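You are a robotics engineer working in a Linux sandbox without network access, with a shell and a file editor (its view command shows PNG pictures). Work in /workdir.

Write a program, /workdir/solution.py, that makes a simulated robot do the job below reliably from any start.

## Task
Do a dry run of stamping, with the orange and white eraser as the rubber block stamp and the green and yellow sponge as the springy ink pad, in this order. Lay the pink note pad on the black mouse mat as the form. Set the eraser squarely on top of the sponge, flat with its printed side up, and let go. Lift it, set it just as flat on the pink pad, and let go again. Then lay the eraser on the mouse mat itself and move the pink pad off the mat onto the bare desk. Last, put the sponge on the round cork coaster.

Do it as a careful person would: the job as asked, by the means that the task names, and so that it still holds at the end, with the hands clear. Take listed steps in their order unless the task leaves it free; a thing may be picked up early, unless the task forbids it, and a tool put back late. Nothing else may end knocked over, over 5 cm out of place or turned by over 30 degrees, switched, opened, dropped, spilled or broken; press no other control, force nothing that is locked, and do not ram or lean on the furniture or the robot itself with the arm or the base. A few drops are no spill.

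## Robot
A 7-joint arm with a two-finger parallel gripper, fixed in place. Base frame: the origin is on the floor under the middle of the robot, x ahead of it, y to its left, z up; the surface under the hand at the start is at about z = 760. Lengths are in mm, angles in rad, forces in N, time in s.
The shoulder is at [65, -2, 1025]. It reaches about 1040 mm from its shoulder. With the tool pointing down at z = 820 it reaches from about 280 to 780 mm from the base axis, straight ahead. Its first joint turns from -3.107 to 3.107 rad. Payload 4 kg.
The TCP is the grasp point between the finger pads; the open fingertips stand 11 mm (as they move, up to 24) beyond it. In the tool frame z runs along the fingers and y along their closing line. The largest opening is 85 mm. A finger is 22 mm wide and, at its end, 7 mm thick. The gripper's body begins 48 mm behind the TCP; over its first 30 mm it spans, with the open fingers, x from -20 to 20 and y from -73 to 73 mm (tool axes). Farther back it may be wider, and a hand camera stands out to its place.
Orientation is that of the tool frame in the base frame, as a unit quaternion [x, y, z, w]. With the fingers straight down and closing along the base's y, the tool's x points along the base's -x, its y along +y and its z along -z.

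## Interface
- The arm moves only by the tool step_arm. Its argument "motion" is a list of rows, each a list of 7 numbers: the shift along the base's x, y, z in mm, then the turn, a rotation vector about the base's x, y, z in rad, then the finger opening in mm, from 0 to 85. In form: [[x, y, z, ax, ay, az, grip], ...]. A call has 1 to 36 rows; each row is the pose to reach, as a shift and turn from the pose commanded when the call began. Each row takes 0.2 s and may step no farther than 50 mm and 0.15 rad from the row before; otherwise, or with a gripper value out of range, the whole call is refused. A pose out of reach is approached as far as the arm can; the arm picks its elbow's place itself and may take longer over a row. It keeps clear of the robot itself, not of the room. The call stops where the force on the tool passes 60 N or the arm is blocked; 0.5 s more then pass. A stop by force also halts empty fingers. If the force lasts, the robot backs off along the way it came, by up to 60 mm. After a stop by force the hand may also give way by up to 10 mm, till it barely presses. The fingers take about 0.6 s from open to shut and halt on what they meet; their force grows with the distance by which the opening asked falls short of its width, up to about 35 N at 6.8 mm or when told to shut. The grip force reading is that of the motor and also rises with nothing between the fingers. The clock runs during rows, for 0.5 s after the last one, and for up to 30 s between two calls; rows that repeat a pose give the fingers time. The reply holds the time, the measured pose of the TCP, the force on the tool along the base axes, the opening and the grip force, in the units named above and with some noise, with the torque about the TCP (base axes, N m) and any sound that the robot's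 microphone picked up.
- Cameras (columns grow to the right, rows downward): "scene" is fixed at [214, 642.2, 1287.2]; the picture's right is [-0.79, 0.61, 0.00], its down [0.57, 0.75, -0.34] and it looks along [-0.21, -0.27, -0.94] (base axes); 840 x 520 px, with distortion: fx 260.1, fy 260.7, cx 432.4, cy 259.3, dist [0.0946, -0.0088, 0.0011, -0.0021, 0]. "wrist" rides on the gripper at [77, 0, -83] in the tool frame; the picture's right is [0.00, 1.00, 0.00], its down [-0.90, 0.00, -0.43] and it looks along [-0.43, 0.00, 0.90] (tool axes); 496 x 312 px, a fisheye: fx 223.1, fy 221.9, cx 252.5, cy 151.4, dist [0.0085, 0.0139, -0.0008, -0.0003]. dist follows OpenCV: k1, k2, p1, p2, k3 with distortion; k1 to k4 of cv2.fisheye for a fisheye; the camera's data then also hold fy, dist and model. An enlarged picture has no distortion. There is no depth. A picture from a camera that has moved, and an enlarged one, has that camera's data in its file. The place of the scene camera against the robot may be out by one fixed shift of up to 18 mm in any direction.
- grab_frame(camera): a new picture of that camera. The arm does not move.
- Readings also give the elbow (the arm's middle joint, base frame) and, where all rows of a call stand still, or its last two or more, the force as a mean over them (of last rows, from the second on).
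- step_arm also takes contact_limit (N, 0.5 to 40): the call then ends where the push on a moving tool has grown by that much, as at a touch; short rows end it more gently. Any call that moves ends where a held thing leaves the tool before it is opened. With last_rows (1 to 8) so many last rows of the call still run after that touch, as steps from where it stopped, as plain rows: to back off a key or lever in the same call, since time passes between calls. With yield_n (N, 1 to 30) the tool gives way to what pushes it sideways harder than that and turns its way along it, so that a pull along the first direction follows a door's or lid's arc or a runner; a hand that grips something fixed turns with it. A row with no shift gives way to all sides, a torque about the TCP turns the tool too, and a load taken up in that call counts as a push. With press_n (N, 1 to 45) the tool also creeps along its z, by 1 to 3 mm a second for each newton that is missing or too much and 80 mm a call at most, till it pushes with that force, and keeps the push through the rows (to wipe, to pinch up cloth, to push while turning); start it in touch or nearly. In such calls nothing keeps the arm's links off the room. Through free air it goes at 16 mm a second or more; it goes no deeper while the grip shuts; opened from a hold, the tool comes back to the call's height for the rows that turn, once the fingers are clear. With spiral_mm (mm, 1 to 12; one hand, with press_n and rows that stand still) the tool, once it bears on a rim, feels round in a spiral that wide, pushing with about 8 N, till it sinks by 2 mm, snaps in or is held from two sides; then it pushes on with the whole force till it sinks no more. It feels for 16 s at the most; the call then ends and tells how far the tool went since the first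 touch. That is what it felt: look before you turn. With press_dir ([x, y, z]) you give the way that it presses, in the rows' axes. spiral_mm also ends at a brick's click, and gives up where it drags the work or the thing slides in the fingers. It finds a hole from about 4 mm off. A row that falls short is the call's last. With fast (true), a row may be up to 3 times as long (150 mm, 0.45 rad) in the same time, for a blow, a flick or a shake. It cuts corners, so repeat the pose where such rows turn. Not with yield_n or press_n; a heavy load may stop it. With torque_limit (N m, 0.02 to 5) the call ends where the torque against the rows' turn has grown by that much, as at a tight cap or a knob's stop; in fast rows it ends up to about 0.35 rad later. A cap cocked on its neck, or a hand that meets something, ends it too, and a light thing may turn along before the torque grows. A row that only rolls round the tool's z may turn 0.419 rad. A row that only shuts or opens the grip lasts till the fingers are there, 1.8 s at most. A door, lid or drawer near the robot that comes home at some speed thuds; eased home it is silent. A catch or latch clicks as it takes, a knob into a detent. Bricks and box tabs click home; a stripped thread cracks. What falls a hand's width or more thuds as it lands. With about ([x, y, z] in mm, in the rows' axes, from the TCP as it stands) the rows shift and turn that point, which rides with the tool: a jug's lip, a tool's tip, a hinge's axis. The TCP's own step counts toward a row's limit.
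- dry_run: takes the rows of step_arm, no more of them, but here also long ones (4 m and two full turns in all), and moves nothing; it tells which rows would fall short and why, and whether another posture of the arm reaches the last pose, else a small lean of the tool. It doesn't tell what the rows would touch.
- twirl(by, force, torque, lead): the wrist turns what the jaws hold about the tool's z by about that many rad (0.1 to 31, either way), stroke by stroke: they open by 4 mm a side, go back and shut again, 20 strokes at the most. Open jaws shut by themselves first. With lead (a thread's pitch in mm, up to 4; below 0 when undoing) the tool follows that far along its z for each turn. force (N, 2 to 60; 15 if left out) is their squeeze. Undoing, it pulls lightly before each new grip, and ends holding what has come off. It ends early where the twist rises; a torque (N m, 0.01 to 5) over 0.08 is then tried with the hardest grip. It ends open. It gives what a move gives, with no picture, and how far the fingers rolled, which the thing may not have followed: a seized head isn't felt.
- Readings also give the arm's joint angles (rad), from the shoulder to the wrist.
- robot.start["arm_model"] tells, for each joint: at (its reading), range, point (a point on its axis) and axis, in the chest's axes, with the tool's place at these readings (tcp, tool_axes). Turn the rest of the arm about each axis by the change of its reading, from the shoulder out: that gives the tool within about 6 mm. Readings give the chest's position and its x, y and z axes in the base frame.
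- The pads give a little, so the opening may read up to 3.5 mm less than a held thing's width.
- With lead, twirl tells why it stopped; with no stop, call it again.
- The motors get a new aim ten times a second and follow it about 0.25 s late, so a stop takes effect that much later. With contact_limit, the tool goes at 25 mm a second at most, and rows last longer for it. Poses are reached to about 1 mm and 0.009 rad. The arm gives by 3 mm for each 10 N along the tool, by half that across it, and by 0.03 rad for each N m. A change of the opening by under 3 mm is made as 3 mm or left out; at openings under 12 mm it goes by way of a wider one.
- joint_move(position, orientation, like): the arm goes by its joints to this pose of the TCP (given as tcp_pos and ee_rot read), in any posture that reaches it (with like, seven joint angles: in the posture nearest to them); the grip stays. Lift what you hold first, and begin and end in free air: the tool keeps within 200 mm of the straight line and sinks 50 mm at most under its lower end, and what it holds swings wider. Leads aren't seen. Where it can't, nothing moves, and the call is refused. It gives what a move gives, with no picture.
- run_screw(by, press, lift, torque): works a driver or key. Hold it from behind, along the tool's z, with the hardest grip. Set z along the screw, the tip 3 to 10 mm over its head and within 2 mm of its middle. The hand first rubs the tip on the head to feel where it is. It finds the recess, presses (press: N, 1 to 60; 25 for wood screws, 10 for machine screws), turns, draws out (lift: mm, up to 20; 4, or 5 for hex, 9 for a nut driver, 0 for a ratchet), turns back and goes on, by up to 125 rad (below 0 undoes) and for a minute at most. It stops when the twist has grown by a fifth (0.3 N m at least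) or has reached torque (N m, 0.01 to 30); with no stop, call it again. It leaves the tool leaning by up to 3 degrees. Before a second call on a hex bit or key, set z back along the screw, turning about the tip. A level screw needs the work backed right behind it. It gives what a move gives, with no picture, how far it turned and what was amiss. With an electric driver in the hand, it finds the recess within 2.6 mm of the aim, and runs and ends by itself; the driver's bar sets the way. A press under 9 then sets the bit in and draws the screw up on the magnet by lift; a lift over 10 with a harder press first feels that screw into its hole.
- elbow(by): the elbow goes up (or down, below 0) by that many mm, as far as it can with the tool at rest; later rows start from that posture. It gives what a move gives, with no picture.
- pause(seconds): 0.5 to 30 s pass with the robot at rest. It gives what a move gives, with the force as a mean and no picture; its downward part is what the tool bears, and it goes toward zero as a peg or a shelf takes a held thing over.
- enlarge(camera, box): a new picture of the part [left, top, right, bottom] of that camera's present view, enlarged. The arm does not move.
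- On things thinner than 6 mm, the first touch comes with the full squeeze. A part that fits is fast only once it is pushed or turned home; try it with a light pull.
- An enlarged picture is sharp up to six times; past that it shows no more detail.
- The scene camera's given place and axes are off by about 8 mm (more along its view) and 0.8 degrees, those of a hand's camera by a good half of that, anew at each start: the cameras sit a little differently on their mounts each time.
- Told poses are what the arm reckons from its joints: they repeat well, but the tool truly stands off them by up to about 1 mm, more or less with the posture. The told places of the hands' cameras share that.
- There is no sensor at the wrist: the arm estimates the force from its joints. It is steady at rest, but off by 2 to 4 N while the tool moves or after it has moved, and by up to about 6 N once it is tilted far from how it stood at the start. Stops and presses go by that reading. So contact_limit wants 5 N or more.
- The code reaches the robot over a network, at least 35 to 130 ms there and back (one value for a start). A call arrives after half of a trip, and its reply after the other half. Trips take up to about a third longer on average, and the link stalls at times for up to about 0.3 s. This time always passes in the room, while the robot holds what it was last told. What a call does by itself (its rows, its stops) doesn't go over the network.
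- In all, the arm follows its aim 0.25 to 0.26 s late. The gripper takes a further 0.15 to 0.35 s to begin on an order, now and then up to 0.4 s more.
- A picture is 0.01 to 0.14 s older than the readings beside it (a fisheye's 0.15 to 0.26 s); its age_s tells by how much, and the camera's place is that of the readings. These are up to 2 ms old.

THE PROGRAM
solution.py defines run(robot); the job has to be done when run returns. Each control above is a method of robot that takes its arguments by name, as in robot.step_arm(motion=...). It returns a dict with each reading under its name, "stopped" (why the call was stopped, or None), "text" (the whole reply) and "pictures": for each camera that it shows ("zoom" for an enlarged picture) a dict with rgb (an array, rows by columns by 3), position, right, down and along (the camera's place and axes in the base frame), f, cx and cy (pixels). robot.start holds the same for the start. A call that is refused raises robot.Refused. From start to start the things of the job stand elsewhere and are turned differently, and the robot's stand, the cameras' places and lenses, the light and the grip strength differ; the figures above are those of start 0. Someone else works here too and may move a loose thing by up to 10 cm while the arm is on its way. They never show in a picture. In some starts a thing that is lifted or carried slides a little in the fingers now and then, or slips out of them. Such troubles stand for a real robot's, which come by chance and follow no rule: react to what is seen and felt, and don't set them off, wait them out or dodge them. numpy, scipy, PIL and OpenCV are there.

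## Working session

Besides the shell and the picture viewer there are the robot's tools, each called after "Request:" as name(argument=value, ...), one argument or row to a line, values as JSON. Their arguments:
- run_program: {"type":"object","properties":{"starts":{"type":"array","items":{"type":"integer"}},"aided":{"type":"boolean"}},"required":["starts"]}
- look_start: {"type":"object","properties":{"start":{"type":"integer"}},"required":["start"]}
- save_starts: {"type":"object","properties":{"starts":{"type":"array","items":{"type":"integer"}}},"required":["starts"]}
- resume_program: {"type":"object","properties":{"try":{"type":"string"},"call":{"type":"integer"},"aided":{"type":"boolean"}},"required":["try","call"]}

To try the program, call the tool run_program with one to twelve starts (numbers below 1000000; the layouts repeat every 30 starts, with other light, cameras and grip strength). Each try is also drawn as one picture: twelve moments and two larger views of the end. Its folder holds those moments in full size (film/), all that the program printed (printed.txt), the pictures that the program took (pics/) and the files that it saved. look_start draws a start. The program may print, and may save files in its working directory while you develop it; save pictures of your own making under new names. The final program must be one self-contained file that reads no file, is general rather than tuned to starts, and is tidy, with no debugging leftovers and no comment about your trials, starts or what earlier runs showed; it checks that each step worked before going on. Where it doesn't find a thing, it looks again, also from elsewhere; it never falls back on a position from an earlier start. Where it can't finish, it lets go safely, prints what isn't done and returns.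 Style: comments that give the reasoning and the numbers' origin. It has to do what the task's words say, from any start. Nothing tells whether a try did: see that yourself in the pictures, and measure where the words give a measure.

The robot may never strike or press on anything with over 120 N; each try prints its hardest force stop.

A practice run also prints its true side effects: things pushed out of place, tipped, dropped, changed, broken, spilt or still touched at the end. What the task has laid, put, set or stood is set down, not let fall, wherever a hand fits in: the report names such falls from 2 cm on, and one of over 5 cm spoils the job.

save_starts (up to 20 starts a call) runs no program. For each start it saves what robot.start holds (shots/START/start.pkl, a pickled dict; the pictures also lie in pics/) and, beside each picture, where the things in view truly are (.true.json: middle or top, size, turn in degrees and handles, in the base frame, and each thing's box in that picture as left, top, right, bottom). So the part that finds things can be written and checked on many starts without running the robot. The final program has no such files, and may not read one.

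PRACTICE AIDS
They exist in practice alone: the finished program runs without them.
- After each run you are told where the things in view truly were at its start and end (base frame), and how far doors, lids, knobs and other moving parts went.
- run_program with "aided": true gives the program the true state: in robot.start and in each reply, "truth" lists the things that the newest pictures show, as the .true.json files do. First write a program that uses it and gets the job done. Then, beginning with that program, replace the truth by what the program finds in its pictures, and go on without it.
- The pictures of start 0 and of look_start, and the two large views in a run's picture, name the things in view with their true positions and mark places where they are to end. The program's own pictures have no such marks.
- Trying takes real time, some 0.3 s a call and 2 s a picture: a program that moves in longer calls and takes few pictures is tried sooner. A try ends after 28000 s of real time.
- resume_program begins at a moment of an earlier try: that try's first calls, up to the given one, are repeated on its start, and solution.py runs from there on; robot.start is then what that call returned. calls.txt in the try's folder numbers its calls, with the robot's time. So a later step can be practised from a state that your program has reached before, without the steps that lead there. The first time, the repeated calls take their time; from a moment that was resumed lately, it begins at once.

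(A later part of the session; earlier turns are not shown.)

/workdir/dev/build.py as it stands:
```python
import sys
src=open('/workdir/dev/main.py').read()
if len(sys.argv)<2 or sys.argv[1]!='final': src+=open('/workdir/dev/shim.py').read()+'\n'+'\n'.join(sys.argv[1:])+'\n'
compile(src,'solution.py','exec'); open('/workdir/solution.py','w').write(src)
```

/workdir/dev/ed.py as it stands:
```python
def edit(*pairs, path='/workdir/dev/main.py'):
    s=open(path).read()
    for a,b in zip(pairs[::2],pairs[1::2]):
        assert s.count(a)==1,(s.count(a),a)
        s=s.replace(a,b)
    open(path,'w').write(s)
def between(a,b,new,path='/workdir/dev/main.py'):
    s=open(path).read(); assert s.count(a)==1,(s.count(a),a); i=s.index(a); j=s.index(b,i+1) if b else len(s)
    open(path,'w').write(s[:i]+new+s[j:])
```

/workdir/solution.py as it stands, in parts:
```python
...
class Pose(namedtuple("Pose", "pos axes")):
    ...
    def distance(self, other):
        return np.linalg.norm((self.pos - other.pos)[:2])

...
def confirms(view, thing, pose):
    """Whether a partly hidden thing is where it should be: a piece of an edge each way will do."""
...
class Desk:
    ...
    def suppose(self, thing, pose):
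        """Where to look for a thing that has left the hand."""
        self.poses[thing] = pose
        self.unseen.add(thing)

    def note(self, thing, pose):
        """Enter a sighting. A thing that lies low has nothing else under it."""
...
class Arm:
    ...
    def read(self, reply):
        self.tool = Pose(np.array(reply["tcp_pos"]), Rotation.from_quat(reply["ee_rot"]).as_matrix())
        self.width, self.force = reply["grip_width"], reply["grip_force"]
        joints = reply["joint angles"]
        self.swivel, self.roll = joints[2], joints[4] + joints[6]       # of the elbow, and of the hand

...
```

```bash
cd /workdir && sed -n 800,1172p dev/main.py
```

```text
STEPS = [(PAD, MAT), (ERASER, SPONGE), (ERASER, PAD), (ERASER, MAT), (PAD, DESK), (SPONGE, COASTER)]
ATTEMPTS = 8
LEANS = (0, 0.25, LOOK_DOWN, 0.61, 0.75, 0.9)
TRAVEL = 95.0       # height of the TCP over the desk with an empty hand: the fingers clear the mouse
CLEARANCE = 14.0    # under a carried thing: room for it to slide and tilt, yet no fall to speak of
SHORT = 130.0       # from this far off, a carried thing does not yet hide its place


class Job:
    def __init__(self, robot):
        self.arm, self.refused = Arm(robot), robot.Refused
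        self.mount, self.desk = np.zeros(6), None
        self.grip = self.source = None      # while something is held: how, and where it came from
        self.blocked = []                   # tool poses that the fingers could not get down to

    # ---- looking

    def look(self, box=CLOSE):
        """Take a picture and enter it in the map; returns it with the things that it shows."""
        view = self.arm.look(box, self.mount)
        if not self.grip:
            self.desk.see_wood(view)
        return view, self.desk.see_things(view, self.grip and self.grip.thing)

    def travel(self, tool):
        """Go to a pose with an empty hand, first rising clear of all that lies on the desk."""
        low = self.desk.level + TRAVEL - self.arm.tool.pos[2]
        if low > 5:
            self.arm.withdraw(low / -self.arm.tool.axes[2, 2])
        self.arm.glide(tool)

    def station(self, x, depth=45.0):
        """Look straight down from over the front of the desk; the fingers then hide only the floor."""
        frame = self.desk.frame
        self.travel(eased(viewpoint(frame.apply(np.array([x, depth, 0])), 300, frame.yaw + QUARTER)))

    def look_over(self, pose, back=0.0):
        """Look at a place from 230 above, standing `back`, and farther if reach, monitor or computer ask it."""
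        desk, heading = self.desk, azimuth(pose.pos)
        for distance in np.arange(back, 400, 10):
            tool = eased(viewpoint(pose.pos - distance * spin(heading)[:, 0], 230, heading))
            cell = desk.cells(tool.pos)
            if (stretch(tool) < REACH - 20 and desk.depth[cell] < desk.SCREEN_DEPTH - 100
                    and desk.beyond_mat()[cell] < -70):
                break
        self.travel(tool)
        return self.look()

    def find(self, thing):
        """Look for a thing where it was last seen, then from stations along the desk."""
        def shown(view, seen):
            return self.desk.see_coaster(view) if thing is COASTER else thing in seen

        if thing in self.desk.poses and shown(*self.look_over(self.desk.poses[thing])):
            return
        self.desk.poses.pop(thing, None)
        mat = self.desk.frame.local(self.desk.poses[MAT].pos)[0]
        # Never past the middle of the mat, where the computer stands; each picture spans 600.
        offsets = (560, 280, 0) if thing is COASTER else (280, 560, 0)
        for depth, offset in grid([45, 140], offsets).reshape(-1, 2):
            self.station(mat - np.sign(mat) * offset, depth)
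            if shown(*self.look(AHEAD)) and shown(*self.look_over(self.desk.poses[thing])):
                return
        self.desk.poses.pop(thing, None)
        raise Mishap(f"the {thing.name} is not to be found")

    def sight_pad(self, attempt):
        """Find the note pad before anything is known, from a ring close round the robot, where the air is free."""
        def on_ring(heading, radius=340.0):
            # Farther round than 1.3 rad, the upper arm would meet the scene camera's mast.
            heading = np.clip(heading, -1.3, 1.3)
            return np.r_[SHOULDER[:2], DESK_LEVEL + 260] + radius * spin(heading)[:, 0]

        def sight(heading, box):
            # Along the ring, since a long chord would pass over the robot itself.
            now = azimuth(self.arm.tool.pos)
            stops = np.linspace(now, heading, 2 + int(abs(heading - now) / 0.7))[1:]
            self.arm.glide(*[Pose(on_ring(stop), tool_axes(stop, LOOK_DOWN)) for stop in stops])
            view = self.arm.look(box, self.mount)
            near = [pose for pose in guesses(view, PAD, DESK_LEVEL) if np.linalg.norm(pose.pos - SHOULDER) < REACH]
            sighting = best_sighting(view, PAD, near, height_doubt=8)
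            return view, sighting.pose if sighting and sighting.fit > 0.7 else None

        # The camera's colour cast is not known yet. It is seldom strong, but a new attempt tries another.
        self.arm.gains = np.array([1, 1, (1, 1.1, 0.9)[attempt % 3]])
        # Draw in before the camera swings round.
        start = self.arm.tool
        ahead = azimuth(start.pos)
        self.arm.move(Pose(on_ring(ahead, np.linalg.norm((start.pos - SHOULDER)[:2])), start.axes),
                      Pose(on_ring(ahead), start.axes))
        for heading in sorted((-1.2, -0.6, 0.0, 0.45, 0.9, 1.3), key=lambda h: abs(h - ahead)):
            # Pink light in the computer can pass for the pad once, but not from two places.
            first = sight(heading, WIDE)[1]
            if first:
                view, second = sight(azimuth(first.pos), CLOSE)
                if second and second.distance(first) < 40:
                    self.arm.gains = white_balance(view, second)
                    return second
        raise Mishap("the note pad is not to be found")

    def calibrate(self, pad):
        """Measure the camera's mount and the desk's height on the note pad; returns the pad's pose.

        Turning the hand half round shows the mount's shift, and a change of height its tilt.
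        """
        heading, views, sightings = azimuth(pad.pos), [], []

        def add_view(height, turn, lean):
            self.arm.glide(viewpoint(pad.pos, height, heading + turn, lean))
            view = self.arm.look(NARROW, self.mount)
            sighting = best_sighting(view, PAD, guesses(view, PAD, DESK_LEVEL), height_doubt=8)
            if not sighting:
                raise Mishap("the note pad is out of sight")
            views.append(view)
            sightings.append(sighting)
            return sighting.pose

        pad = add_view(280, -QUARTER, LOOK_DOWN)
        add_view(200, QUARTER, LOOK_DOWN)
        add_view(220, 0, 0.2)
        pad = solve_mount(views, sightings)[1]
        # These pictures give the height to about 12 mm; a light touch on the pad gives it to half a mm.
        self.arm.opening = 20.0
        tip = PAD.height + fingertip(self.arm.opening)
        self.arm.move(Pose(pad.pos + (tip + 25) * UP, tool_axes(heading, 0)))
        touched = self.arm.move(self.arm.tool.shifted(-50 * UP), speed=10, feel=True)
        level = self.arm.tool.pos[2] - tip
        self.arm.withdraw(60)
        self.arm.opening = WIDEST
        add_view(200, 0, 0)
        mount, pad, error = solve_mount(views, sightings, level)
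        if not touched or error > 1.0:      # 0.3 is usual
            raise Mishap("the note pad did not lie still while the camera was calibrated")
        self.mount = mount
        return Pose(np.r_[pad.pos[:2], level], pad.axes)

    def survey(self, attempt):
        """Calibrate, then find the desk's edge and the mat from over the pad."""
        pad = self.calibrate(self.sight_pad(attempt))
        self.arm.glide(eased(viewpoint(pad.pos, 320, azimuth(pad.pos))))
        view = self.arm.look(WIDE, self.mount)
        self.desk = Desk(front_edge(view, pad))
        self.desk.note(PAD, pad)
        self.station(0)
        view = self.arm.look(WIDE, self.mount)
        mat = self.desk.find_mat(view)
        if mat is None:
            raise Mishap("the mouse mat is not to be found")
        self.desk.poses[MAT] = mat
        self.look(AHEAD)

    def survey_mat(self):
        """Measure the mat from over its front, and map afresh what lies on it."""
        desk = self.desk
        self.station(desk.frame.local(desk.poses[MAT].pos)[0])
        view = self.arm.look(AHEAD, self.mount)
        sighting = best_sighting(view, MAT, [desk.poses[MAT]], height_doubt=0)
        if not sighting:
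            raise Mishap("the mouse mat is not where it seemed to be")
        desk.poses[MAT] = sighting.pose
        desk.see_wood(view)
        desk.see_things(view)
        desk.see_mat(view)

    # ---- planning

    def plan(self, thing, support, grips):
        """The grip and the place that leave the hand most room, at the place and, if not yet held, at the thing."""
        desk = self.desk
        heights = desk.heights(without=(thing,))
        swollen = [(cv2.dilate(heights, disc(2 * margin / desk.CELL)), weight)
                   for margin, weight in ((2, 0.3), (6, 0.05), (12, 0.01))]

        def strain(grip, pose):
            tool, points = pose.then(grip.tool), pose.apply(grip.outline(grip.opening))
            if stretch(tool) > REACH or abs(facing(tool)) > WIDEST_ROLL or bend(tool)[0] < 0.15:
                return np.inf
            cells, rise = desk.cells(points), points[:, 2] - desk.level
            crowding = sum(weight * np.maximum(map_[cells] - rise - 4, 0).sum() for map_, weight in swollen)
            overhead = np.minimum(desk.depth[cells] - desk.SCREEN_DEPTH, rise + CLEARANCE - desk.SCREEN_HEIGHT)
            crowding += 0.3 * np.maximum(overhead, 0).sum()
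            # What the fingers have felt counts for more than what the map shows.
            crowding += 20 * sum(tool.distance(old) < 20 and abs(wrap(tool.yaw - old.yaw, np.pi)) < 0.4
                                 for old in self.blocked)
            return crowding + abs(facing(tool)) + max(stretch(tool) - 680, 0) / 5

        def keeps_wrist_bent(grip, place):
            on_the_way = [bend(pose.then(grip.tool)) for pose in turning(path, source, swing(grip, source, place))]
            return all(np.hypot(max(down, 0), aside) > 0.15 for down, aside in on_the_way)

        source, places = desk.poses[thing], desk.places(thing, support)
        path = desk.route(thing, thing.sole, source, places[0], 0)
        options = [(grip.cost + (0 if self.grip else strain(grip, source)), grip) for grip in grips]
        options = [(cost + strain(grip, place) + abs(wrap(place.yaw - source.yaw)), grip, place)
                   for cost, grip in options if cost < np.inf for place in places]
        for cost, grip, place in sorted(options, key=lambda option: option[0]):
            if cost < 400 and keeps_wrist_bent(grip, place):        # only computer and monitor cost that much
                return grip, place
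        raise Mishap(f"the hand cannot bring the {thing.name} to the {support.name}")

    # ---- handling

    def held_pose(self):
        pose = self.arm.tool.then(self.grip.tool.inverse())
        return Pose(pose.pos, spin(pose.yaw))

    def check_grip(self):
        if not self.arm.holds(self.grip):
            raise Mishap(f"the {self.grip.thing.name} is not in the fingers")

    def pick(self, grip):
        arm, thing = self.arm, grip.thing
        arm.opening = grip.opening
        above = (thing.height + CLEARANCE) * UP
        tool = self.desk.poses[thing].then(grip.tool)
        self.travel(tool.shifted(-(self.desk.level + TRAVEL + 15 - tool.pos[2]) / -tool.axes[2, 2] * tool.axes[:, 2]))
        # The last look is from just above the thing, since it may be moved at any time.
        expected = self.desk.poses[thing]
        if arm.move(tool.shifted(above), speed=25, feel=True):
            raise Mishap(f"something is in the way above the {thing.name}")
        view, seen = self.look()
        source = self.desk.poses[thing]
        turn = wrap(source.yaw - expected.yaw, QUARTER if thing is PAD else np.pi)
        if (thing not in seen or source.distance(expected) > 12 or abs(turn) > 0.2
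                or abs(source.pos[2] - expected.pos[2]) > 4):
            raise Mishap(f"the {thing.name} is no longer where it was")
        self.desk.poses[thing] = source = Pose(source.pos, spin(expected.yaw + turn))
        tool = source.then(grip.tool)
        arm.move(tool.shifted(above))
        if arm.move(tool, speed=15, feel=True) and arm.tool.pos[2] > tool.pos[2] + 3:
            self.blocked.append(tool)
            raise Mishap(f"the fingers met something beside the {thing.name}")
        arm.fingers(grip.shut)
        self.grip, self.source = grip, source
        self.check_grip()
        arm.move(arm.tool.shifted(CLEARANCE * UP), speed=50)
        self.check_grip()
        # The squashed sponge has no straight edges to check.
        if thing is not SPONGE and not confirms(self.look()[0], thing, self.held_pose()):
            raise Mishap(f"the {thing.name} does not sit in the fingers as it should")

    def carry(self, goal, short=0.0):
        """Carry the held thing just clear of the ground to over `goal`, or to `short` of it."""
        desk, grip, start = self.desk, self.grip, self.held_pose()
        turn, outline = swing(grip, start, goal), grip.outline(grip.width)
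        poses = turning(desk.route(grip.thing, outline[outline[:, 2] < 25], start, goal, turn), start, turn)
        heights = cv2.dilate(np.minimum(desk.heights(without=(grip.thing,)), desk.ON_MAT), disc(10 / desk.CELL))
        needed = [(heights[desk.cells(pose.apply(outline))] - outline[:, 2]).max() for pose in poses]
        rise = ndimage.maximum_filter1d(needed, 3) + CLEARANCE      # a step early, since the arm rounds corners
        poses = [pose.shifted(up * UP).then(grip.tool) for pose, up in zip(poses, rise)
                 if pose.distance(goal) >= short]
        if poses:
            self.arm.move(*poses, speed=100)
        self.check_grip()

    def bring(self, support, place):
        """Carry the held thing to over its place, watching whether that has been moved."""
        desk, grip = self.desk, self.grip
        if support in (MAT, DESK):
            self.carry(place)
            return place
        for short in (SHORT, 0, 0, 0):
            self.carry(place, short)
            before = desk.poses[support]
            view, seen = self.look()
            if support is COASTER:
                # This slanting, partial view is good to 8 mm: enough to tell a move, not to better the place.
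                if short and desk.see_coaster(view) and desk.poses[COASTER].distance(before) < 12:
                    desk.poses[COASTER] = before
            elif support not in seen and not short:
                self.carry(place.shifted(-SHORT * spin(self.arm.tool.yaw)[:, 0]))
                if support not in self.look()[1]:
                    break
            desk.poses[grip.thing] = self.held_pose()
            place = self.plan(grip.thing, support, [grip])[1]
            if not short and desk.poses[support].distance(before) < 5:
                self.carry(place)
                return place
        raise Mishap(f"the {support.name} is no longer there")

    def set_down(self, place):
        """Lower the held thing till it touches, let go and back out."""
        arm, grip = self.arm, self.grip
        # The touch is felt late and faintly, so aim below. The sponge would give by 2.5 mm before that is
        # felt, and it creeps sideways under the least press; so aim a hair short, and ease off after a touch.
        soft = grip.thing is SPONGE or place.pos[2] > self.desk.level + SPONGE.height - 5
        tool = place.then(grip.tool)
        if arm.move(tool.shifted((0.8 if soft else -6) * UP), speed=10, feel=True) and soft:
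            arm.move(arm.tool.shifted(2 * UP))
        if arm.tool.pos[2] > tool.pos[2] + CLEARANCE and place is not self.source:
            raise Mishap(f"something lies where the {grip.thing.name} is to go")
        arm.fingers(grip.opening)
        self.desk.suppose(grip.thing, place)
        self.grip = None
        arm.withdraw(90)

    def free_hand(self):
        """After a mishap: put a thing that is still held back where it came from, and rise."""
        if self.grip and self.arm.holds(self.grip):
            try:
                self.carry(self.source)
                self.set_down(self.source)
            except Mishap:
                if self.arm.holds(self.grip):
                    self.arm.move(self.arm.tool.shifted(-60 * UP), speed=10, feel=True)
        if self.grip:
            self.desk.suppose(self.grip.thing, self.held_pose())
            self.arm.fingers(self.grip.opening)
            self.grip = None
        if self.desk and self.arm.tool.pos[2] < self.desk.level + TRAVEL - 5:
            self.arm.withdraw(80)

    def shows(self, thing, support, view, seen):
        """Whether this picture shows a thing lying on its support as the task asks."""
        desk = self.desk
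        support_seen = desk.see_coaster(view) if support is COASTER else support in seen + [MAT, DESK]
        return (thing in seen and support_seen and desk.rests_on(thing, support)
                and (thing is not ERASER or shows_print(view, desk.poses[thing])))

    def holds_good(self, thing, support):
        """Look a step's result over, if need be from two places, since glare comes and goes with the view."""
        return any(self.shows(thing, support, *self.look_over(self.desk.poses[thing], back)) for back in (0, 70))

    def transfer(self, thing, support, attempt):
        """Set a thing on a support and see that it lies there. After a mishap, first look for both."""
        desk = self.desk
        # Cork passes for bare desk until the coaster is on the map; by the last step that look is stale.
        if COASTER not in desk.poses or support is COASTER:
            self.find(COASTER)
        if support is MAT:
            self.survey_mat()
        for item in (support, thing):
            if item in (PAD, ERASER, SPONGE) and (attempt or item not in desk.poses or item in desk.doubtful):
                self.find(item)
        if support is PAD and not desk.rests_on(PAD, MAT):      # the form belongs on the mat
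            self.transfer(PAD, MAT, attempt)
        # What has failed twice is not tried the same way again.
        grips = [Grip(thing, quarters, lean) for quarters in range(4) for lean in LEANS[attempt // 2 % 3:]]
        grip, place = self.plan(thing, support, [grip for grip in grips if grip.width < WIDEST - 5])
        self.pick(grip)
        self.set_down(self.bring(support, place))
        if not (self.shows(thing, support, *self.look()) or self.holds_good(thing, support)):
            raise Mishap(f"the {thing.name} does not lie as it should on the {support.name}")

    def persist(self, action, first=0):
        """Call action(attempt) until it goes through without a mishap."""
        for attempt in range(first, ATTEMPTS):
            try:
                if attempt > first:
                    self.free_hand()
                return action(attempt)
            except (Mishap, self.refused) as mishap:
                print(f"Mishap: {mishap}")
        raise Mishap(f"gave up after {ATTEMPTS} attempts")


def run(robot):
    job, todo = Job(robot), list(STEPS)
    try:
        job.persist(job.survey)
        for review in range(3):
            while todo:
                job.persist(lambda attempt: job.transfer(*todo[0], attempt), first=review)
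                todo.pop(0)
            # The last three steps have to hold at the end. Looking at them also leaves the hand high and clear.
            todo = [step for step in STEPS[:2:-1] if not job.holds_good(*step)][::-1]
            if not todo:
                break
    except (Mishap, robot.Refused) as mishap:
        print(f"Stopped: {mishap}")
        with suppress(Mishap, robot.Refused):
            job.free_hand()
    print("Not done: " + ", ".join(f"{a.name} onto {b.name}" for a, b in todo) if todo else "Done.")
```

```bash
cd /workdir && python3 - <<'E'
import sys
sys.path.insert(0,'dev')
from ed import edit
edit('''                self.note(thing, sighting.pose)
            elif not old or thing in self.doubtful or not confirms(view, thing, old):
                if not old or not sighting or sighting.pose.distance(old) > 150:
                    continue
                self.suppose(thing, sighting.pose)
            seen.append(thing)
''','''                self.note(thing, sighting.pose)
                seen.append(thing)
            elif old and thing not in self.doubtful and confirms(view, thing, old):
                seen.append(thing)
            elif old and sighting and sighting.pose.distance(old) < 150:
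                self.suppose(thing, sighting.pose)
                seen.append(thing)
''')
E
python3 dev/build.py final && awk 'length>120' solution.py; cp solution.py dev/final_043.py; python3 -m pyflakes solution.py 2>/dev/null; python3 -c "import ast;ast.parse(open('solution.py').read())"; md5sum solution.py; diff dev/final_042.py solution.py
```

```text
1fc947ba37d128020bdfa21db7c9601e  solution.py
375c375
<         self.unseen = set()     # things that have left the hand and not been sighted since
---
>         self.doubtful = set()       # things that seem to have moved and have not been seen whole since
417c417
<         """Where to look for a thing that has left the hand."""
---
>         """Enter a pose that is only reckoned, or fitted to a partial view."""
419c419
<         self.unseen.add(thing)
---
>         self.doubtful.add(thing)
422c422
<         """Enter a sighting. A thing that lies low has nothing else under it."""
---
>         """Enter a sure sighting. A thing that lies low has nothing else under it."""
424c424
<         self.unseen.discard(thing)
---
>         self.doubtful.discard(thing)
453,458c453,455
<             # A partial view is less exact, so it only confirms the last sighting where it can. Farther from
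<             # that than anybody would move the thing, it is taken for a chance likeness.
<             whole = sighting and sighting.fit > 0.7
<             if old and not whole and thing not in self.unseen and confirms(view, thing, old):
<                 seen.append(thing)
<             elif whole or (sighting and old and sighting.pose.distance(old) < 150):
---
>             # A lone corner fits several poses, so where it can, a partial view only confirms a sure sighting.
>             # Farther from the old pose than anybody would move the thing, it is taken for a chance likeness.
>             if sighting and sighting.fit > 0.7:
460a458,462
>             elif old and thing not in self.doubtful and confirms(view, thing, old):
>                 seen.append(thing)
>             elif old and sighting and sighting.pose.distance(old) < 150:
>                 self.suppose(thing, sighting.pose)
>                 seen.append(thing)
1131c1133
<             if item in (PAD, ERASER, SPONGE) and (attempt or item not in desk.poses):
---
>             if item in (PAD, ERASER, SPONGE) and (attempt or item not in desk.poses or item in desk.doubtful):
```

Request:
run_program(
  starts=[222,223,224,225,226,227,228,229,230,231,232,233],
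)

```text
start 222: the program ran to its end; ended at 278 s after 145 calls; force stops 0; side effects: none; picture: runs/043_start222/film.png
truly, at the start (base frame, mm): sticky notes middle [279.0, 350.0, 765.0], turned -45.0 degrees; mouse mat middle [540.0, 268.0, 761.0], turned -46.0 degrees; eraser middle [71.0, 547.0, 766.0], turned 107.0 degrees; sponge middle [629.0, 276.0, 779.0]; plywood desk top [530.0, 460.0, 760.0], turned -45.0 degrees; coaster middle [25.0, 711.0, 763.0], turned -45.0 degrees; right key middle [305.0, 415.0, 785.0], slid to -0.0 (shut 0.0, open 4.0); down key middle [291.0, 429.0, 785.0], slid to -0.0 (shut 0.0, open 4.0); number pad zero key middle [329.0, 392.0, 785.0], slid to -0.0 (shut 0.0, open 4.0); left key middle [278.0, 442.0, 785.0], slid to -0.0 (shut 0.0, open 4.0); number pad dot key middle [349.0, 372.0, 785.0], slid to -0.0 (shut 0.0, open 4.0); number pad one key middle [335.0, 412.0, 786.0], slid to -0.0 (shut 0.0, open 4.0); up key middle [305.0, 442.0, 786.0], slid to -0.0 (shut 0.0, open 4.0); number pad two key middle [349.0, 399.0, 786.0], slid to -0.0 (shut 0.0, open 4.0); second ctrl key middle [259.0, 460.0, 785.0], slid to -0.0 (shut 0.0, open 4.0); number pad three key middle [363.0, 386.0, 786.0], slid to -0.0 (shut 0.0, open 4.0)
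truly, at the end (base frame, mm): sticky notes middle [284.0, 346.0, 765.0], turned -45.0 degrees; mouse mat middle [540.0, 268.0, 761.0], turned -46.0 degrees; eraser middle [566.0, 237.0, 769.0], turned -45.0 degrees; sponge middle [22.0, 713.0, 782.0]; plywood desk top [530.0, 460.0, 760.0], turned -45.0 degrees; coaster middle [24.0, 710.0, 763.0], turned -45.0 degrees; right mouse button middle [494.0, 309.0, 789.0], slid to -0.0 (shut 0.0, open 1.0); scroll wheel middle [483.0, 319.0, 786.0], turned to -0.0 degrees (shut 0.0, open 360.0); computer mouse middle [462.0, 294.0, 783.0], turned -45.0 degrees; left mouse button middle [471.0, 329.0, 789.0], slid to -0.0 (shut 0.0, open 1.0); forward thumb button middle [446.0, 323.0, 784.0], slid to -0.0 (shut 0.0, open 1.0); number pad plus key middle [396.0, 393.0, 788.0], slid to -0.0 (shut 0.0, open 4.0); number pad enter key middle [369.0, 366.0, 786.0], slid to -0.0 (shut 0.0, open 4.0); number pad minus key middle [416.0, 413.0, 790.0], slid to -0.0 (shut 0.0, open 4.0); lock key middle [433.0, 430.0, 791.0], slid to -0.0 (shut 0.0, open 4.0); computer glass door middle [764.0, 225.0, 996.0], turned to 0.0 degrees (shut 0.0, open 48.0)
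truly, parts that move: right key slides from 0 (shut) to 4 (open) mm: -0 at the start, -0 to -0 on the way, -0 at the end; down key slides from 0 (shut) to 4 (open) mm: -0 at the start, -0 to -0 on the way, -0 at the end; number pad zero key slides from 0 (shut) to 4 (open) mm: -0 at the start, -0 to -0 on the way, -0 at the end; left key slides from 0 (shut) to 4 (open) mm: -0 at the start, -0 to -0 on the way, -0 at the end; number pad dot key slides from 0 (shut) to 4 (open) mm: -0 at the start, -0 to -0 on the way, -0 at the end; number pad one key slides from 0 (shut) to 4 (open) mm: -0 at the start, -0 to -0 on the way, -0 at the end; up key slides from 0 (shut) to 4 (open) mm: -0 at the start, -0 to -0 on the way, -0 at the end; number pad two key slides from 0 (shut) to 4 (open) mm: -0 at the start, -0 to -0 on the way, -0 at the end
Mishap: stopped in row 25: the held thing left the tool; the commanded pose is now the measured one
Done.

start 223: the program ran to its end; ended at 290 s after 150 calls; force stops 0; side effects: none; picture: runs/043_start223/film.png
truly, at the start (base frame, mm): sticky notes middle [350.0, 350.0, 765.0], turned -45.0 degrees; mouse mat middle [611.0, 268.0, 761.0], turned -46.0 degrees; eraser middle [189.0, 487.0, 766.0], turned 158.0 degrees; sponge middle [700.0, 276.0, 779.0]; plywood desk top [601.0, 460.0, 760.0], turned -45.0 degrees; coaster middle [242.0, 856.0, 763.0], turned -35.0 degrees; alt key middle [177.0, 611.0, 785.0], slid to -0.0 (shut 0.0, open 4.0); sys key middle [160.0, 627.0, 785.0], slid to -0.0 (shut 0.0, open 4.0); ctrl key middle [143.0, 644.0, 785.0], slid to -0.0 (shut 0.0, open 4.0); space key middle [228.0, 561.0, 785.0], slid to -0.0 (shut 0.0, open 4.0); z key middle [185.0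, 629.0, 786.0], slid to -0.0 (shut 0.0, open 4.0); x key middle [198.0, 616.0, 786.0], slid to -0.0 (shut 0.0, open 4.0); shift key middle [163.0, 651.0, 786.0], slid to -0.0 (shut 0.0, open 4.0); c key middle [212.0, 603.0, 786.0], slid to -0.0 (shut 0.0, open 4.0); v key middle [226.0, 589.0, 786.0], slid to -0.0 (shut 0.0, open 4.0); b key middle [239.0, 576.0, 786.0], slid to -0.0 (shut 0.0, open 4.0)
truly, at the end (base frame, mm): sticky notes middle [354.0, 349.0, 765.0], turned 45.0 degrees; mouse mat middle [611.0, 268.0, 761.0], turned -46.0 degrees; eraser middle [634.0, 235.0, 769.0], turned 135.0 degrees; sponge middle [240.0, 860.0, 782.0]; plywood desk top [601.0, 460.0, 760.0], turned -45.0 degrees; coaster middle [242.0, 856.0, 763.0], turned -35.0 degrees; right mouse button middle [565.0, 309.0, 789.0], slid to -0.0 (shut 0.0, open 1.0); scroll wheel middle [553.0, 319.0, 786.0], turned to -0.0 degrees (shut 0.0, open 360.0); computer mouse middle [533.0, 294.0, 783.0], turned -45.0 degrees; left mouse button middle [542.0, 329.0, 789.0], slid to -0.0 (shut 0.0, open 1.0); forward thumb button middle [517.0, 323.0, 784.0], slid to -0.0 (shut 0.0, open 1.0); number pad enter key middle [440.0, 366.0, 786.0], slid to -0.0 (shut 0.0, open 4.0); number pad plus key middle [467.0, 393.0, 788.0], slid to -0.0 (shut 0.0, open 4.0); number pad minus key middle [487.0, 413.0, 790.0], slid to -0.0 (shut 0.0, open 4.0); lock key middle [504.0, 430.0, 791.0], slid to -0.0 (shut 0.0, open 4.0); monitor power button middle [706.0, 447.0, 945.0], slid to -0.0 (shut 0.0, open 2.0)
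truly, parts that move: alt key slides from 0 (shut) to 4 (open) mm: -0 at the start, -0 to -0 on the way, -0 at the end; sys key slides from 0 (shut) to 4 (open) mm: -0 at the start, -0 to -0 on the way, -0 at the end; ctrl key slides from 0 (shut) to 4 (open) mm: -0 at the start, -0 to -0 on the way, -0 at the end; space key slides from 0 (shut) to 4 (open) mm: -0 at the start, -0 to -0 on the way, -0 at the end; z key slides from 0 (shut) to 4 (open) mm: -0 at the start, -0 to -0 on the way, -0 at the end; x key slides from 0 (shut) to 4 (open) mm: -0 at the start, -0 to -0 on the way, -0 at the end; shift key slides from 0 (shut) to 4 (open) mm: -0 at the start, -0 to -0 on the way, -0 at the end; c key slides from 0 (shut) to 4 (open) mm: -0 at the start, -0 to -0 on the way, -0 at the end
Mishap: the note pad is no longer where it was
Mishap: stopped in row 6: the held thing left the tool; the commanded pose is now the measured one
Done.

start 224: the program ran to its end; ended at 255 s after 131 calls; force stops 0; side effects: none; picture: runs/043_start224/film.png
truly, at the start (base frame, mm): sticky notes middle [279.0, 350.0, 765.0], turned -45.0 degrees; mouse mat middle [540.0, 268.0, 761.0], turned -46.0 degrees; eraser middle [197.0, 392.0, 766.0], turned -32.0 degrees; sponge middle [629.0, 276.0, 779.0]; plywood desk top [530.0, 460.0, 760.0], turned -45.0 degrees; coaster middle [-11.0, 700.0, 763.0], turned -71.0 degrees; number pad zero key middle [329.0, 392.0, 785.0], slid to -0.0 (shut 0.0, open 4.0); right key middle [305.0, 415.0, 785.0], slid to -0.0 (shut 0.0, open 4.0); number pad dot key middle [349.0, 372.0, 785.0], slid to -0.0 (shut 0.0, open 4.0); number pad one key middle [335.0, 412.0, 786.0], slid to -0.0 (shut 0.0,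 open 4.0); number pad two key middle [349.0, 399.0, 786.0], slid to -0.0 (shut 0.0, open 4.0); down key middle [291.0, 429.0, 785.0], slid to -0.0 (shut 0.0, open 4.0); number pad three key middle [363.0, 386.0, 786.0], slid to -0.0 (shut 0.0, open 4.0); number pad enter key middle [369.0, 366.0, 786.0], slid to -0.0 (shut 0.0, open 4.0); up key middle [305.0, 442.0, 786.0], slid to -0.0 (shut 0.0, open 4.0); number pad four key middle [349.0, 426.0, 787.0], slid to -0.0 (shut 0.0, open 4.0)
truly, at the end (base frame, mm): sticky notes middle [284.0, 349.0, 765.0], turned -44.0 degrees; mouse mat middle [540.0, 268.0, 761.0], turned -46.0 degrees; eraser middle [564.0, 235.0, 769.0], turned -45.0 degrees; sponge middle [-10.0, 699.0, 782.0]; plywood desk top [530.0, 460.0, 760.0], turned -45.0 degrees; coaster middle [-11.0, 700.0, 763.0], turned -71.0 degrees; right mouse button middle [494.0, 309.0, 789.0], slid to -0.0 (shut 0.0, open 1.0); scroll wheel middle [483.0, 319.0, 786.0], turned to -0.0 degrees (shut 0.0, open 360.0); computer mouse middle [462.0, 294.0, 783.0], turned -45.0 degrees; left mouse button middle [471.0, 329.0, 789.0], slid to -0.0 (shut 0.0, open 1.0); back thumb button middle [436.0, 311.0, 784.0], slid to -0.0 (shut 0.0, open 1.0); forward thumb button middle [446.0, 323.0, 784.0], slid to -0.0 (shut 0.0, open 1.0); number pad enter key middle [369.0, 366.0, 786.0], slid to -0.0 (shut 0.0, open 4.0); number pad plus key middle [396.0, 393.0, 788.0], slid to -0.0 (shut 0.0, open 4.0); number pad minus key middle [416.0, 413.0, 790.0], slid to -0.0 (shut 0.0, open 4.0); lock key middle [433.0, 430.0, 791.0], slid to -0.0 (shut 0.0, open 4.0)
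truly, parts that move: number pad zero key slides from 0 (shut) to 4 (open) mm: -0 at the start, -0 to -0 on the way, -0 at the end; right key slides from 0 (shut) to 4 (open) mm: -0 at the start, -0 to -0 on the way, -0 at the end; number pad dot key slides from 0 (shut) to 4 (open) mm: -0 at the start, -0 to -0 on the way, -0 at the end; number pad one key slides from 0 (shut) to 4 (open) mm: -0 at the start, -0 to -0 on the way, -0 at the end; number pad two key slides from 0 (shut) to 4 (open) mm: -0 at the start, -0 to -0 on the way, -0 at the end; down key slides from 0 (shut) to 4 (open) mm: -0 at the start, -0 to -0 on the way, -0 at the end; number pad three key slides from 0 (shut) to 4 (open) mm: -0 at the start, -0 to -0 on the way, -0 at the end; number pad enter key slides from 0 (shut) to 4 (open) mm: -0 at the start, -0 to -0 on the way, -0 at the end
Done.

start 225: the program ran to its end; ended at 277 s after 147 calls; force stops 0; side effects: none; picture: runs/043_start225/film.png
truly, at the start (base frame, mm): sticky notes middle [350.0, 350.0, 765.0], turned -45.0 degrees; mouse mat middle [611.0, 268.0, 761.0], turned -46.0 degrees; eraser middle [199.0, 491.0, 766.0], turned -117.0 degrees; sponge middle [700.0, 276.0, 779.0]; plywood desk top [601.0, 460.0, 760.0], turned -45.0 degrees; coaster middle [95.0, 711.0, 763.0], turned -45.0 degrees; number pad dot key middle [420.0, 372.0, 785.0], slid to -0.0 (shut 0.0, open 4.0); number pad enter key middle [440.0, 366.0, 786.0], slid to -0.0 (shut 0.0, open 4.0); number pad zero key middle [400.0, 392.0, 785.0], slid to -0.0 (shut 0.0, open 4.0); number pad three key middle [433.0, 386.0, 786.0], slid to -0.0 (shut 0.0, open 4.0); number pad two key middle [420.0, 399.0, 786.0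], slid to -0.0 (shut 0.0, open 4.0); right key middle [376.0, 415.0, 785.0], slid to -0.0 (shut 0.0, open 4.0); number pad one key middle [406.0, 412.0, 786.0], slid to -0.0 (shut 0.0, open 4.0); number pad six key middle [447.0, 399.0, 787.0], slid to -0.0 (shut 0.0, open 4.0); down key middle [362.0, 429.0, 785.0], slid to -0.0 (shut 0.0, open 4.0); number pad five key middle [433.0, 413.0, 787.0], slid to -0.0 (shut 0.0, open 4.0)
truly, at the end (base frame, mm): sticky notes middle [354.0, 347.0, 765.0], turned -45.0 degrees; mouse mat middle [611.0, 268.0, 761.0], turned -46.0 degrees; eraser middle [635.0, 234.0, 769.0], turned 135.0 degrees; sponge middle [95.0, 712.0, 782.0]; plywood desk top [601.0, 460.0, 760.0], turned -45.0 degrees; coaster middle [95.0, 711.0, 763.0], turned -45.0 degrees; right mouse button middle [565.0, 309.0, 789.0], slid to -0.0 (shut 0.0, open 1.0); scroll wheel middle [554.0, 319.0, 786.0], turned to -0.0 degrees (shut 0.0, open 360.0); computer mouse middle [533.0, 294.0, 783.0], turned -45.0 degrees; left mouse button middle [542.0, 329.0, 789.0], slid to -0.0 (shut 0.0, open 1.0); forward thumb button middle [517.0, 323.0, 784.0], slid to -0.0 (shut 0.0, open 1.0); number pad enter key middle [440.0, 366.0, 786.0], slid to -0.0 (shut 0.0, open 4.0); number pad plus key middle [467.0, 393.0, 788.0], slid to -0.0 (shut 0.0, open 4.0); number pad minus key middle [487.0, 413.0, 790.0], slid to -0.0 (shut 0.0, open 4.0); lock key middle [504.0, 430.0, 791.0], slid to -0.0 (shut 0.0, open 4.0); computer glass door middle [834.0, 225.0, 996.0], turned to 0.0 degrees (shut 0.0, open 48.0)
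truly, parts that move: number pad dot key slides from 0 (shut) to 4 (open) mm: -0 at the start, -0 to -0 on the way, -0 at the end; number pad enter key slides from 0 (shut) to 4 (open) mm: -0 at the start, -0 to -0 on the way, -0 at the end; number pad zero key slides from 0 (shut) to 4 (open) mm: -0 at the start, -0 to -0 on the way, -0 at the end; number pad three key slides from 0 (shut) to 4 (open) mm: -0 at the start, -0 to -0 on the way, -0 at the end; number pad two key slides from 0 (shut) to 4 (open) mm: -0 at the start, -0 to -0 on the way, -0 at the end; right key slides from 0 (shut) to 4 (open) mm: -0 at the start, -0 to -0 on the way, -0 at the end; number pad one key slides from 0 (shut) to 4 (open) mm: -0 at the start, -0 to -0 on the way, -0 at the end; number pad six key slides from 0 (shut) to 4 (open) mm: -0 at the start, -0 to -0 on the way, -0 at the end
Mishap: the note pad did not lie still while the camera was calibrated
Done.

start 226: the program ran to its end; ended at 305 s after 157 calls; force stops 0; side effects: none; picture: runs/043_start226/film.png
truly, at the start (base frame, mm): sticky notes middle [315.0, 385.0, 765.0], turned -45.0 degrees; mouse mat middle [575.0, 304.0, 761.0], turned -46.0 degrees; eraser middle [201.0, 474.0, 766.0], turned -21.0 degrees; sponge middle [665.0, 311.0, 779.0]; plywood desk top [565.0, 495.0, 760.0], turned -45.0 degrees; coaster middle [60.0, 746.0, 763.0], turned -45.0 degrees; menu key middle [277.0, 513.0, 785.0], slid to -0.0 (shut 0.0, open 4.0); second ctrl key middle [294.0, 496.0, 785.0], slid to -0.0 (shut 0.0, open 4.0); fn key middle [260.0, 529.0, 785.0], slid to -0.0 (shut 0.0, open 4.0); left key middle [313.0, 478.0, 785.0], slid to -0.0 (shut 0.0, open 4.0); second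 alt key middle [243.0, 546.0, 785.0], slid to -0.0 (shut 0.0, open 4.0); down key middle [327.0, 464.0, 785.0], slid to -0.0 (shut 0.0, open 4.0); second shift key middle [297.0, 520.0, 786.0], slid to -0.0 (shut 0.0, open 4.0); slash key middle [272.0, 545.0, 786.0], slid to -0.0 (shut 0.0, open 4.0); right key middle [340.0, 451.0, 785.0], slid to -0.0 (shut 0.0, open 4.0); dot key middle [258.0, 558.0, 786.0], slid to -0.0 (shut 0.0, open 4.0)
truly, at the end (base frame, mm): sticky notes middle [319.0, 385.0, 765.0], turned -44.0 degrees; mouse mat middle [576.0, 304.0, 761.0], turned -46.0 degrees; eraser middle [599.0, 273.0, 769.0], turned -44.0 degrees; sponge middle [57.0, 747.0, 782.0]; plywood desk top [565.0, 495.0, 760.0], turned -45.0 degrees; coaster middle [60.0, 746.0, 763.0], turned -45.0 degrees; right mouse button middle [529.0, 345.0, 789.0], slid to -0.0 (shut 0.0, open 1.0); scroll wheel middle [518.0, 355.0, 786.0], turned to -0.0 degrees (shut 0.0, open 360.0); computer mouse middle [498.0, 329.0, 783.0], turned -45.0 degrees; left mouse button middle [507.0, 364.0, 789.0], slid to -0.0 (shut 0.0, open 1.0); forward thumb button middle [481.0, 359.0, 784.0], slid to -0.0 (shut 0.0, open 1.0); number pad enter key middle [405.0, 401.0, 786.0], slid to -0.0 (shut 0.0, open 4.0); number pad plus key middle [431.0, 428.0, 788.0], slid to -0.0 (shut 0.0, open 4.0); number pad minus key middle [451.0, 449.0, 790.0], slid to -0.0 (shut 0.0, open 4.0); lock key middle [468.0, 466.0, 791.0], slid to -0.0 (shut 0.0, open 4.0); monitor power button middle [671.0, 482.0, 945.0], slid to -0.0 (shut 0.0, open 2.0)
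truly, parts that move: menu key slides from 0 (shut) to 4 (open) mm: -0 at the start, -0 to -0 on the way, -0 at the end; second ctrl key slides from 0 (shut) to 4 (open) mm: -0 at the start, -0 to -0 on the way, -0 at the end; fn key slides from 0 (shut) to 4 (open) mm: -0 at the start, -0 to -0 on the way, -0 at the end; left key slides from 0 (shut) to 4 (open) mm: -0 at the start, -0 to -0 on the way, -0 at the end; second alt key slides from 0 (shut) to 4 (open) mm: -0 at the start, -0 to -0 on the way, -0 at the end; down key slides from 0 (shut) to 4 (open) mm: -0 at the start, -0 to -0 on the way, -0 at the end; second shift key slides from 0 (shut) to 4 (open) mm: -0 at the start, -0 to -0 on the way, -0 at the end; slash key slides from 0 (shut) to 4 (open) mm: -0 at the start, -0 to -0 on the way, -0 at the end
Mishap: stopped in row 5: the held thing left the tool; the commanded pose is now the measured one
Mishap: the eraser is no longer where it was
Done.

start 227: the program ran to its end; ended at 269 s after 144 calls; force stops 0; side effects: none; picture: runs/043_start227/film.png
truly, at the start (base frame, mm): sticky notes middle [350.0, 350.0, 765.0], turned -45.0 degrees; mouse mat middle [611.0, 268.0, 761.0], turned -46.0 degrees; eraser middle [182.0, 502.0, 766.0], turned 79.0 degrees; sponge middle [700.0, 276.0, 779.0]; plywood desk top [601.0, 460.0, 760.0], turned -45.0 degrees; coaster middle [163.0, 784.0, 763.0], turned -45.0 degrees; number pad dot key middle [420.0, 372.0, 785.0], slid to -0.0 (shut 0.0, open 4.0); number pad zero key middle [400.0, 392.0, 785.0], slid to -0.0 (shut 0.0, open 4.0); number pad enter key middle [440.0, 366.0, 786.0], slid to -0.0 (shut 0.0, open 4.0); number pad three key middle [433.0,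 386.0, 786.0], slid to -0.0 (shut 0.0, open 4.0); number pad two key middle [420.0, 399.0, 786.0], slid to -0.0 (shut 0.0, open 4.0); right key middle [376.0, 415.0, 785.0], slid to -0.0 (shut 0.0, open 4.0); number pad one key middle [406.0, 412.0, 786.0], slid to -0.0 (shut 0.0, open 4.0); down key middle [362.0, 429.0, 785.0], slid to -0.0 (shut 0.0, open 4.0); number pad six key middle [447.0, 399.0, 787.0], slid to -0.0 (shut 0.0, open 4.0); number pad five key middle [433.0, 413.0, 787.0], slid to -0.0 (shut 0.0, open 4.0)
truly, at the end (base frame, mm): sticky notes middle [354.0, 347.0, 765.0], turned -45.0 degrees; mouse mat middle [611.0, 268.0, 761.0], turned -46.0 degrees; eraser middle [634.0, 236.0, 769.0], turned -45.0 degrees; sponge middle [166.0, 786.0, 782.0]; plywood desk top [601.0, 460.0, 760.0], turned -45.0 degrees; coaster middle [163.0, 784.0, 763.0], turned -45.0 degrees; right mouse button middle [565.0, 309.0, 789.0], slid to -0.0 (shut 0.0, open 1.0); scroll wheel middle [554.0, 319.0, 786.0], turned to -0.0 degrees (shut 0.0, open 360.0); computer mouse middle [533.0, 294.0, 783.0], turned -45.0 degrees; left mouse button middle [542.0, 329.0, 789.0], slid to -0.0 (shut 0.0, open 1.0); forward thumb button middle [517.0, 323.0, 784.0], slid to -0.0 (shut 0.0, open 1.0); number pad enter key middle [440.0, 366.0, 786.0], slid to -0.0 (shut 0.0, open 4.0); number pad plus key middle [467.0, 393.0, 788.0], slid to -0.0 (shut 0.0, open 4.0); number pad minus key middle [487.0, 413.0, 790.0], slid to -0.0 (shut 0.0, open 4.0); lock key middle [504.0, 430.0, 791.0], slid to -0.0 (shut 0.0, open 4.0); monitor power button middle [706.0, 447.0, 945.0], slid to -0.0 (shut 0.0, open 2.0)
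truly, parts that move: number pad dot key slides from 0 (shut) to 4 (open) mm: -0 at the start, -0 to -0 on the way, -0 at the end; number pad zero key slides from 0 (shut) to 4 (open) mm: -0 at the start, -0 to -0 on the way, -0 at the end; number pad enter key slides from 0 (shut) to 4 (open) mm: -0 at the start, -0 to -0 on the way, -0 at the end; number pad three key slides from 0 (shut) to 4 (open) mm: -0 at the start, -0 to -0 on the way, -0 at the end; number pad two key slides from 0 (shut) to 4 (open) mm: -0 at the start, -0 to -0 on the way, -0 at the end; right key slides from 0 (shut) to 4 (open) mm: -0 at the start, -0 to -0 on the way, -0 at the end; number pad one key slides from 0 (shut) to 4 (open) mm: -0 at the start, -0 to -0 on the way, -0 at the end; down key slides from 0 (shut) to 4 (open) mm: -0 at the start, -0 to -0 on the way, -0 at the end
Mishap: stopped in row 6: the held thing left the tool; the commanded pose is now the measured one
Done.

start 228: the program ran to its end; ended at 258 s after 131 calls; force stops 0; side effects: none; picture: runs/043_start228/film.png
truly, at the start (base frame, mm): sticky notes middle [348.0, 398.0, 765.0], turned 46.0 degrees; mouse mat middle [646.0, 304.0, 761.0], turned -46.0 degrees; eraser middle [264.0, 511.0, 766.0], turned -11.0 degrees; sponge middle [735.0, 311.0, 779.0]; plywood desk top [636.0, 495.0, 760.0], turned -45.0 degrees; coaster middle [104.0, 744.0, 763.0], turned -38.0 degrees; number pad dot key middle [455.0, 408.0, 785.0], slid to -0.0 (shut 0.0, open 4.0); number pad enter key middle [475.0, 401.0, 786.0], slid to -0.0 (shut 0.0, open 4.0); number pad zero key middle [435.0, 428.0, 785.0], slid to -0.0 (shut 0.0, open 4.0); number pad three key middle [468.0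, 421.0, 786.0], slid to -0.0 (shut 0.0, open 4.0); number pad two key middle [455.0, 435.0, 786.0], slid to -0.0 (shut 0.0, open 4.0); right key middle [411.0, 451.0, 785.0], slid to -0.0 (shut 0.0, open 4.0); number pad one key middle [441.0, 448.0, 786.0], slid to -0.0 (shut 0.0, open 4.0); number pad six key middle [482.0, 435.0, 787.0], slid to -0.0 (shut 0.0, open 4.0); down key middle [397.0, 464.0, 785.0], slid to -0.0 (shut 0.0, open 4.0); number pad five key middle [468.0, 448.0, 787.0], slid to -0.0 (shut 0.0, open 4.0)
truly, at the end (base frame, mm): sticky notes middle [389.0, 382.0, 765.0], turned 45.0 degrees; mouse mat middle [646.0, 304.0, 761.0], turned -46.0 degrees; eraser middle [667.0, 271.0, 769.0], turned -44.0 degrees; sponge middle [109.0, 744.0, 782.0]; plywood desk top [636.0, 495.0, 760.0], turned -45.0 degrees; coaster middle [104.0, 744.0, 763.0], turned -38.0 degrees; right mouse button middle [600.0, 345.0, 789.0], slid to -0.0 (shut 0.0, open 1.0); scroll wheel middle [589.0, 355.0, 786.0], turned to -0.0 degrees (shut 0.0, open 360.0); computer mouse middle [568.0, 329.0, 783.0], turned -45.0 degrees; left mouse button middle [577.0, 365.0, 789.0], slid to -0.0 (shut 0.0, open 1.0); forward thumb button middle [552.0, 359.0, 784.0], slid to -0.0 (shut 0.0, open 1.0); number pad enter key middle [475.0, 401.0, 786.0], slid to -0.0 (shut 0.0, open 4.0); number pad plus key middle [502.0, 428.0, 788.0], slid to -0.0 (shut 0.0, open 4.0); number pad minus key middle [522.0, 449.0, 790.0], slid to -0.0 (shut 0.0, open 4.0); lock key middle [539.0, 466.0, 791.0], slid to -0.0 (shut 0.0, open 4.0); monitor power button middle [741.0, 482.0, 945.0], slid to -0.0 (shut 0.0, open 2.0)
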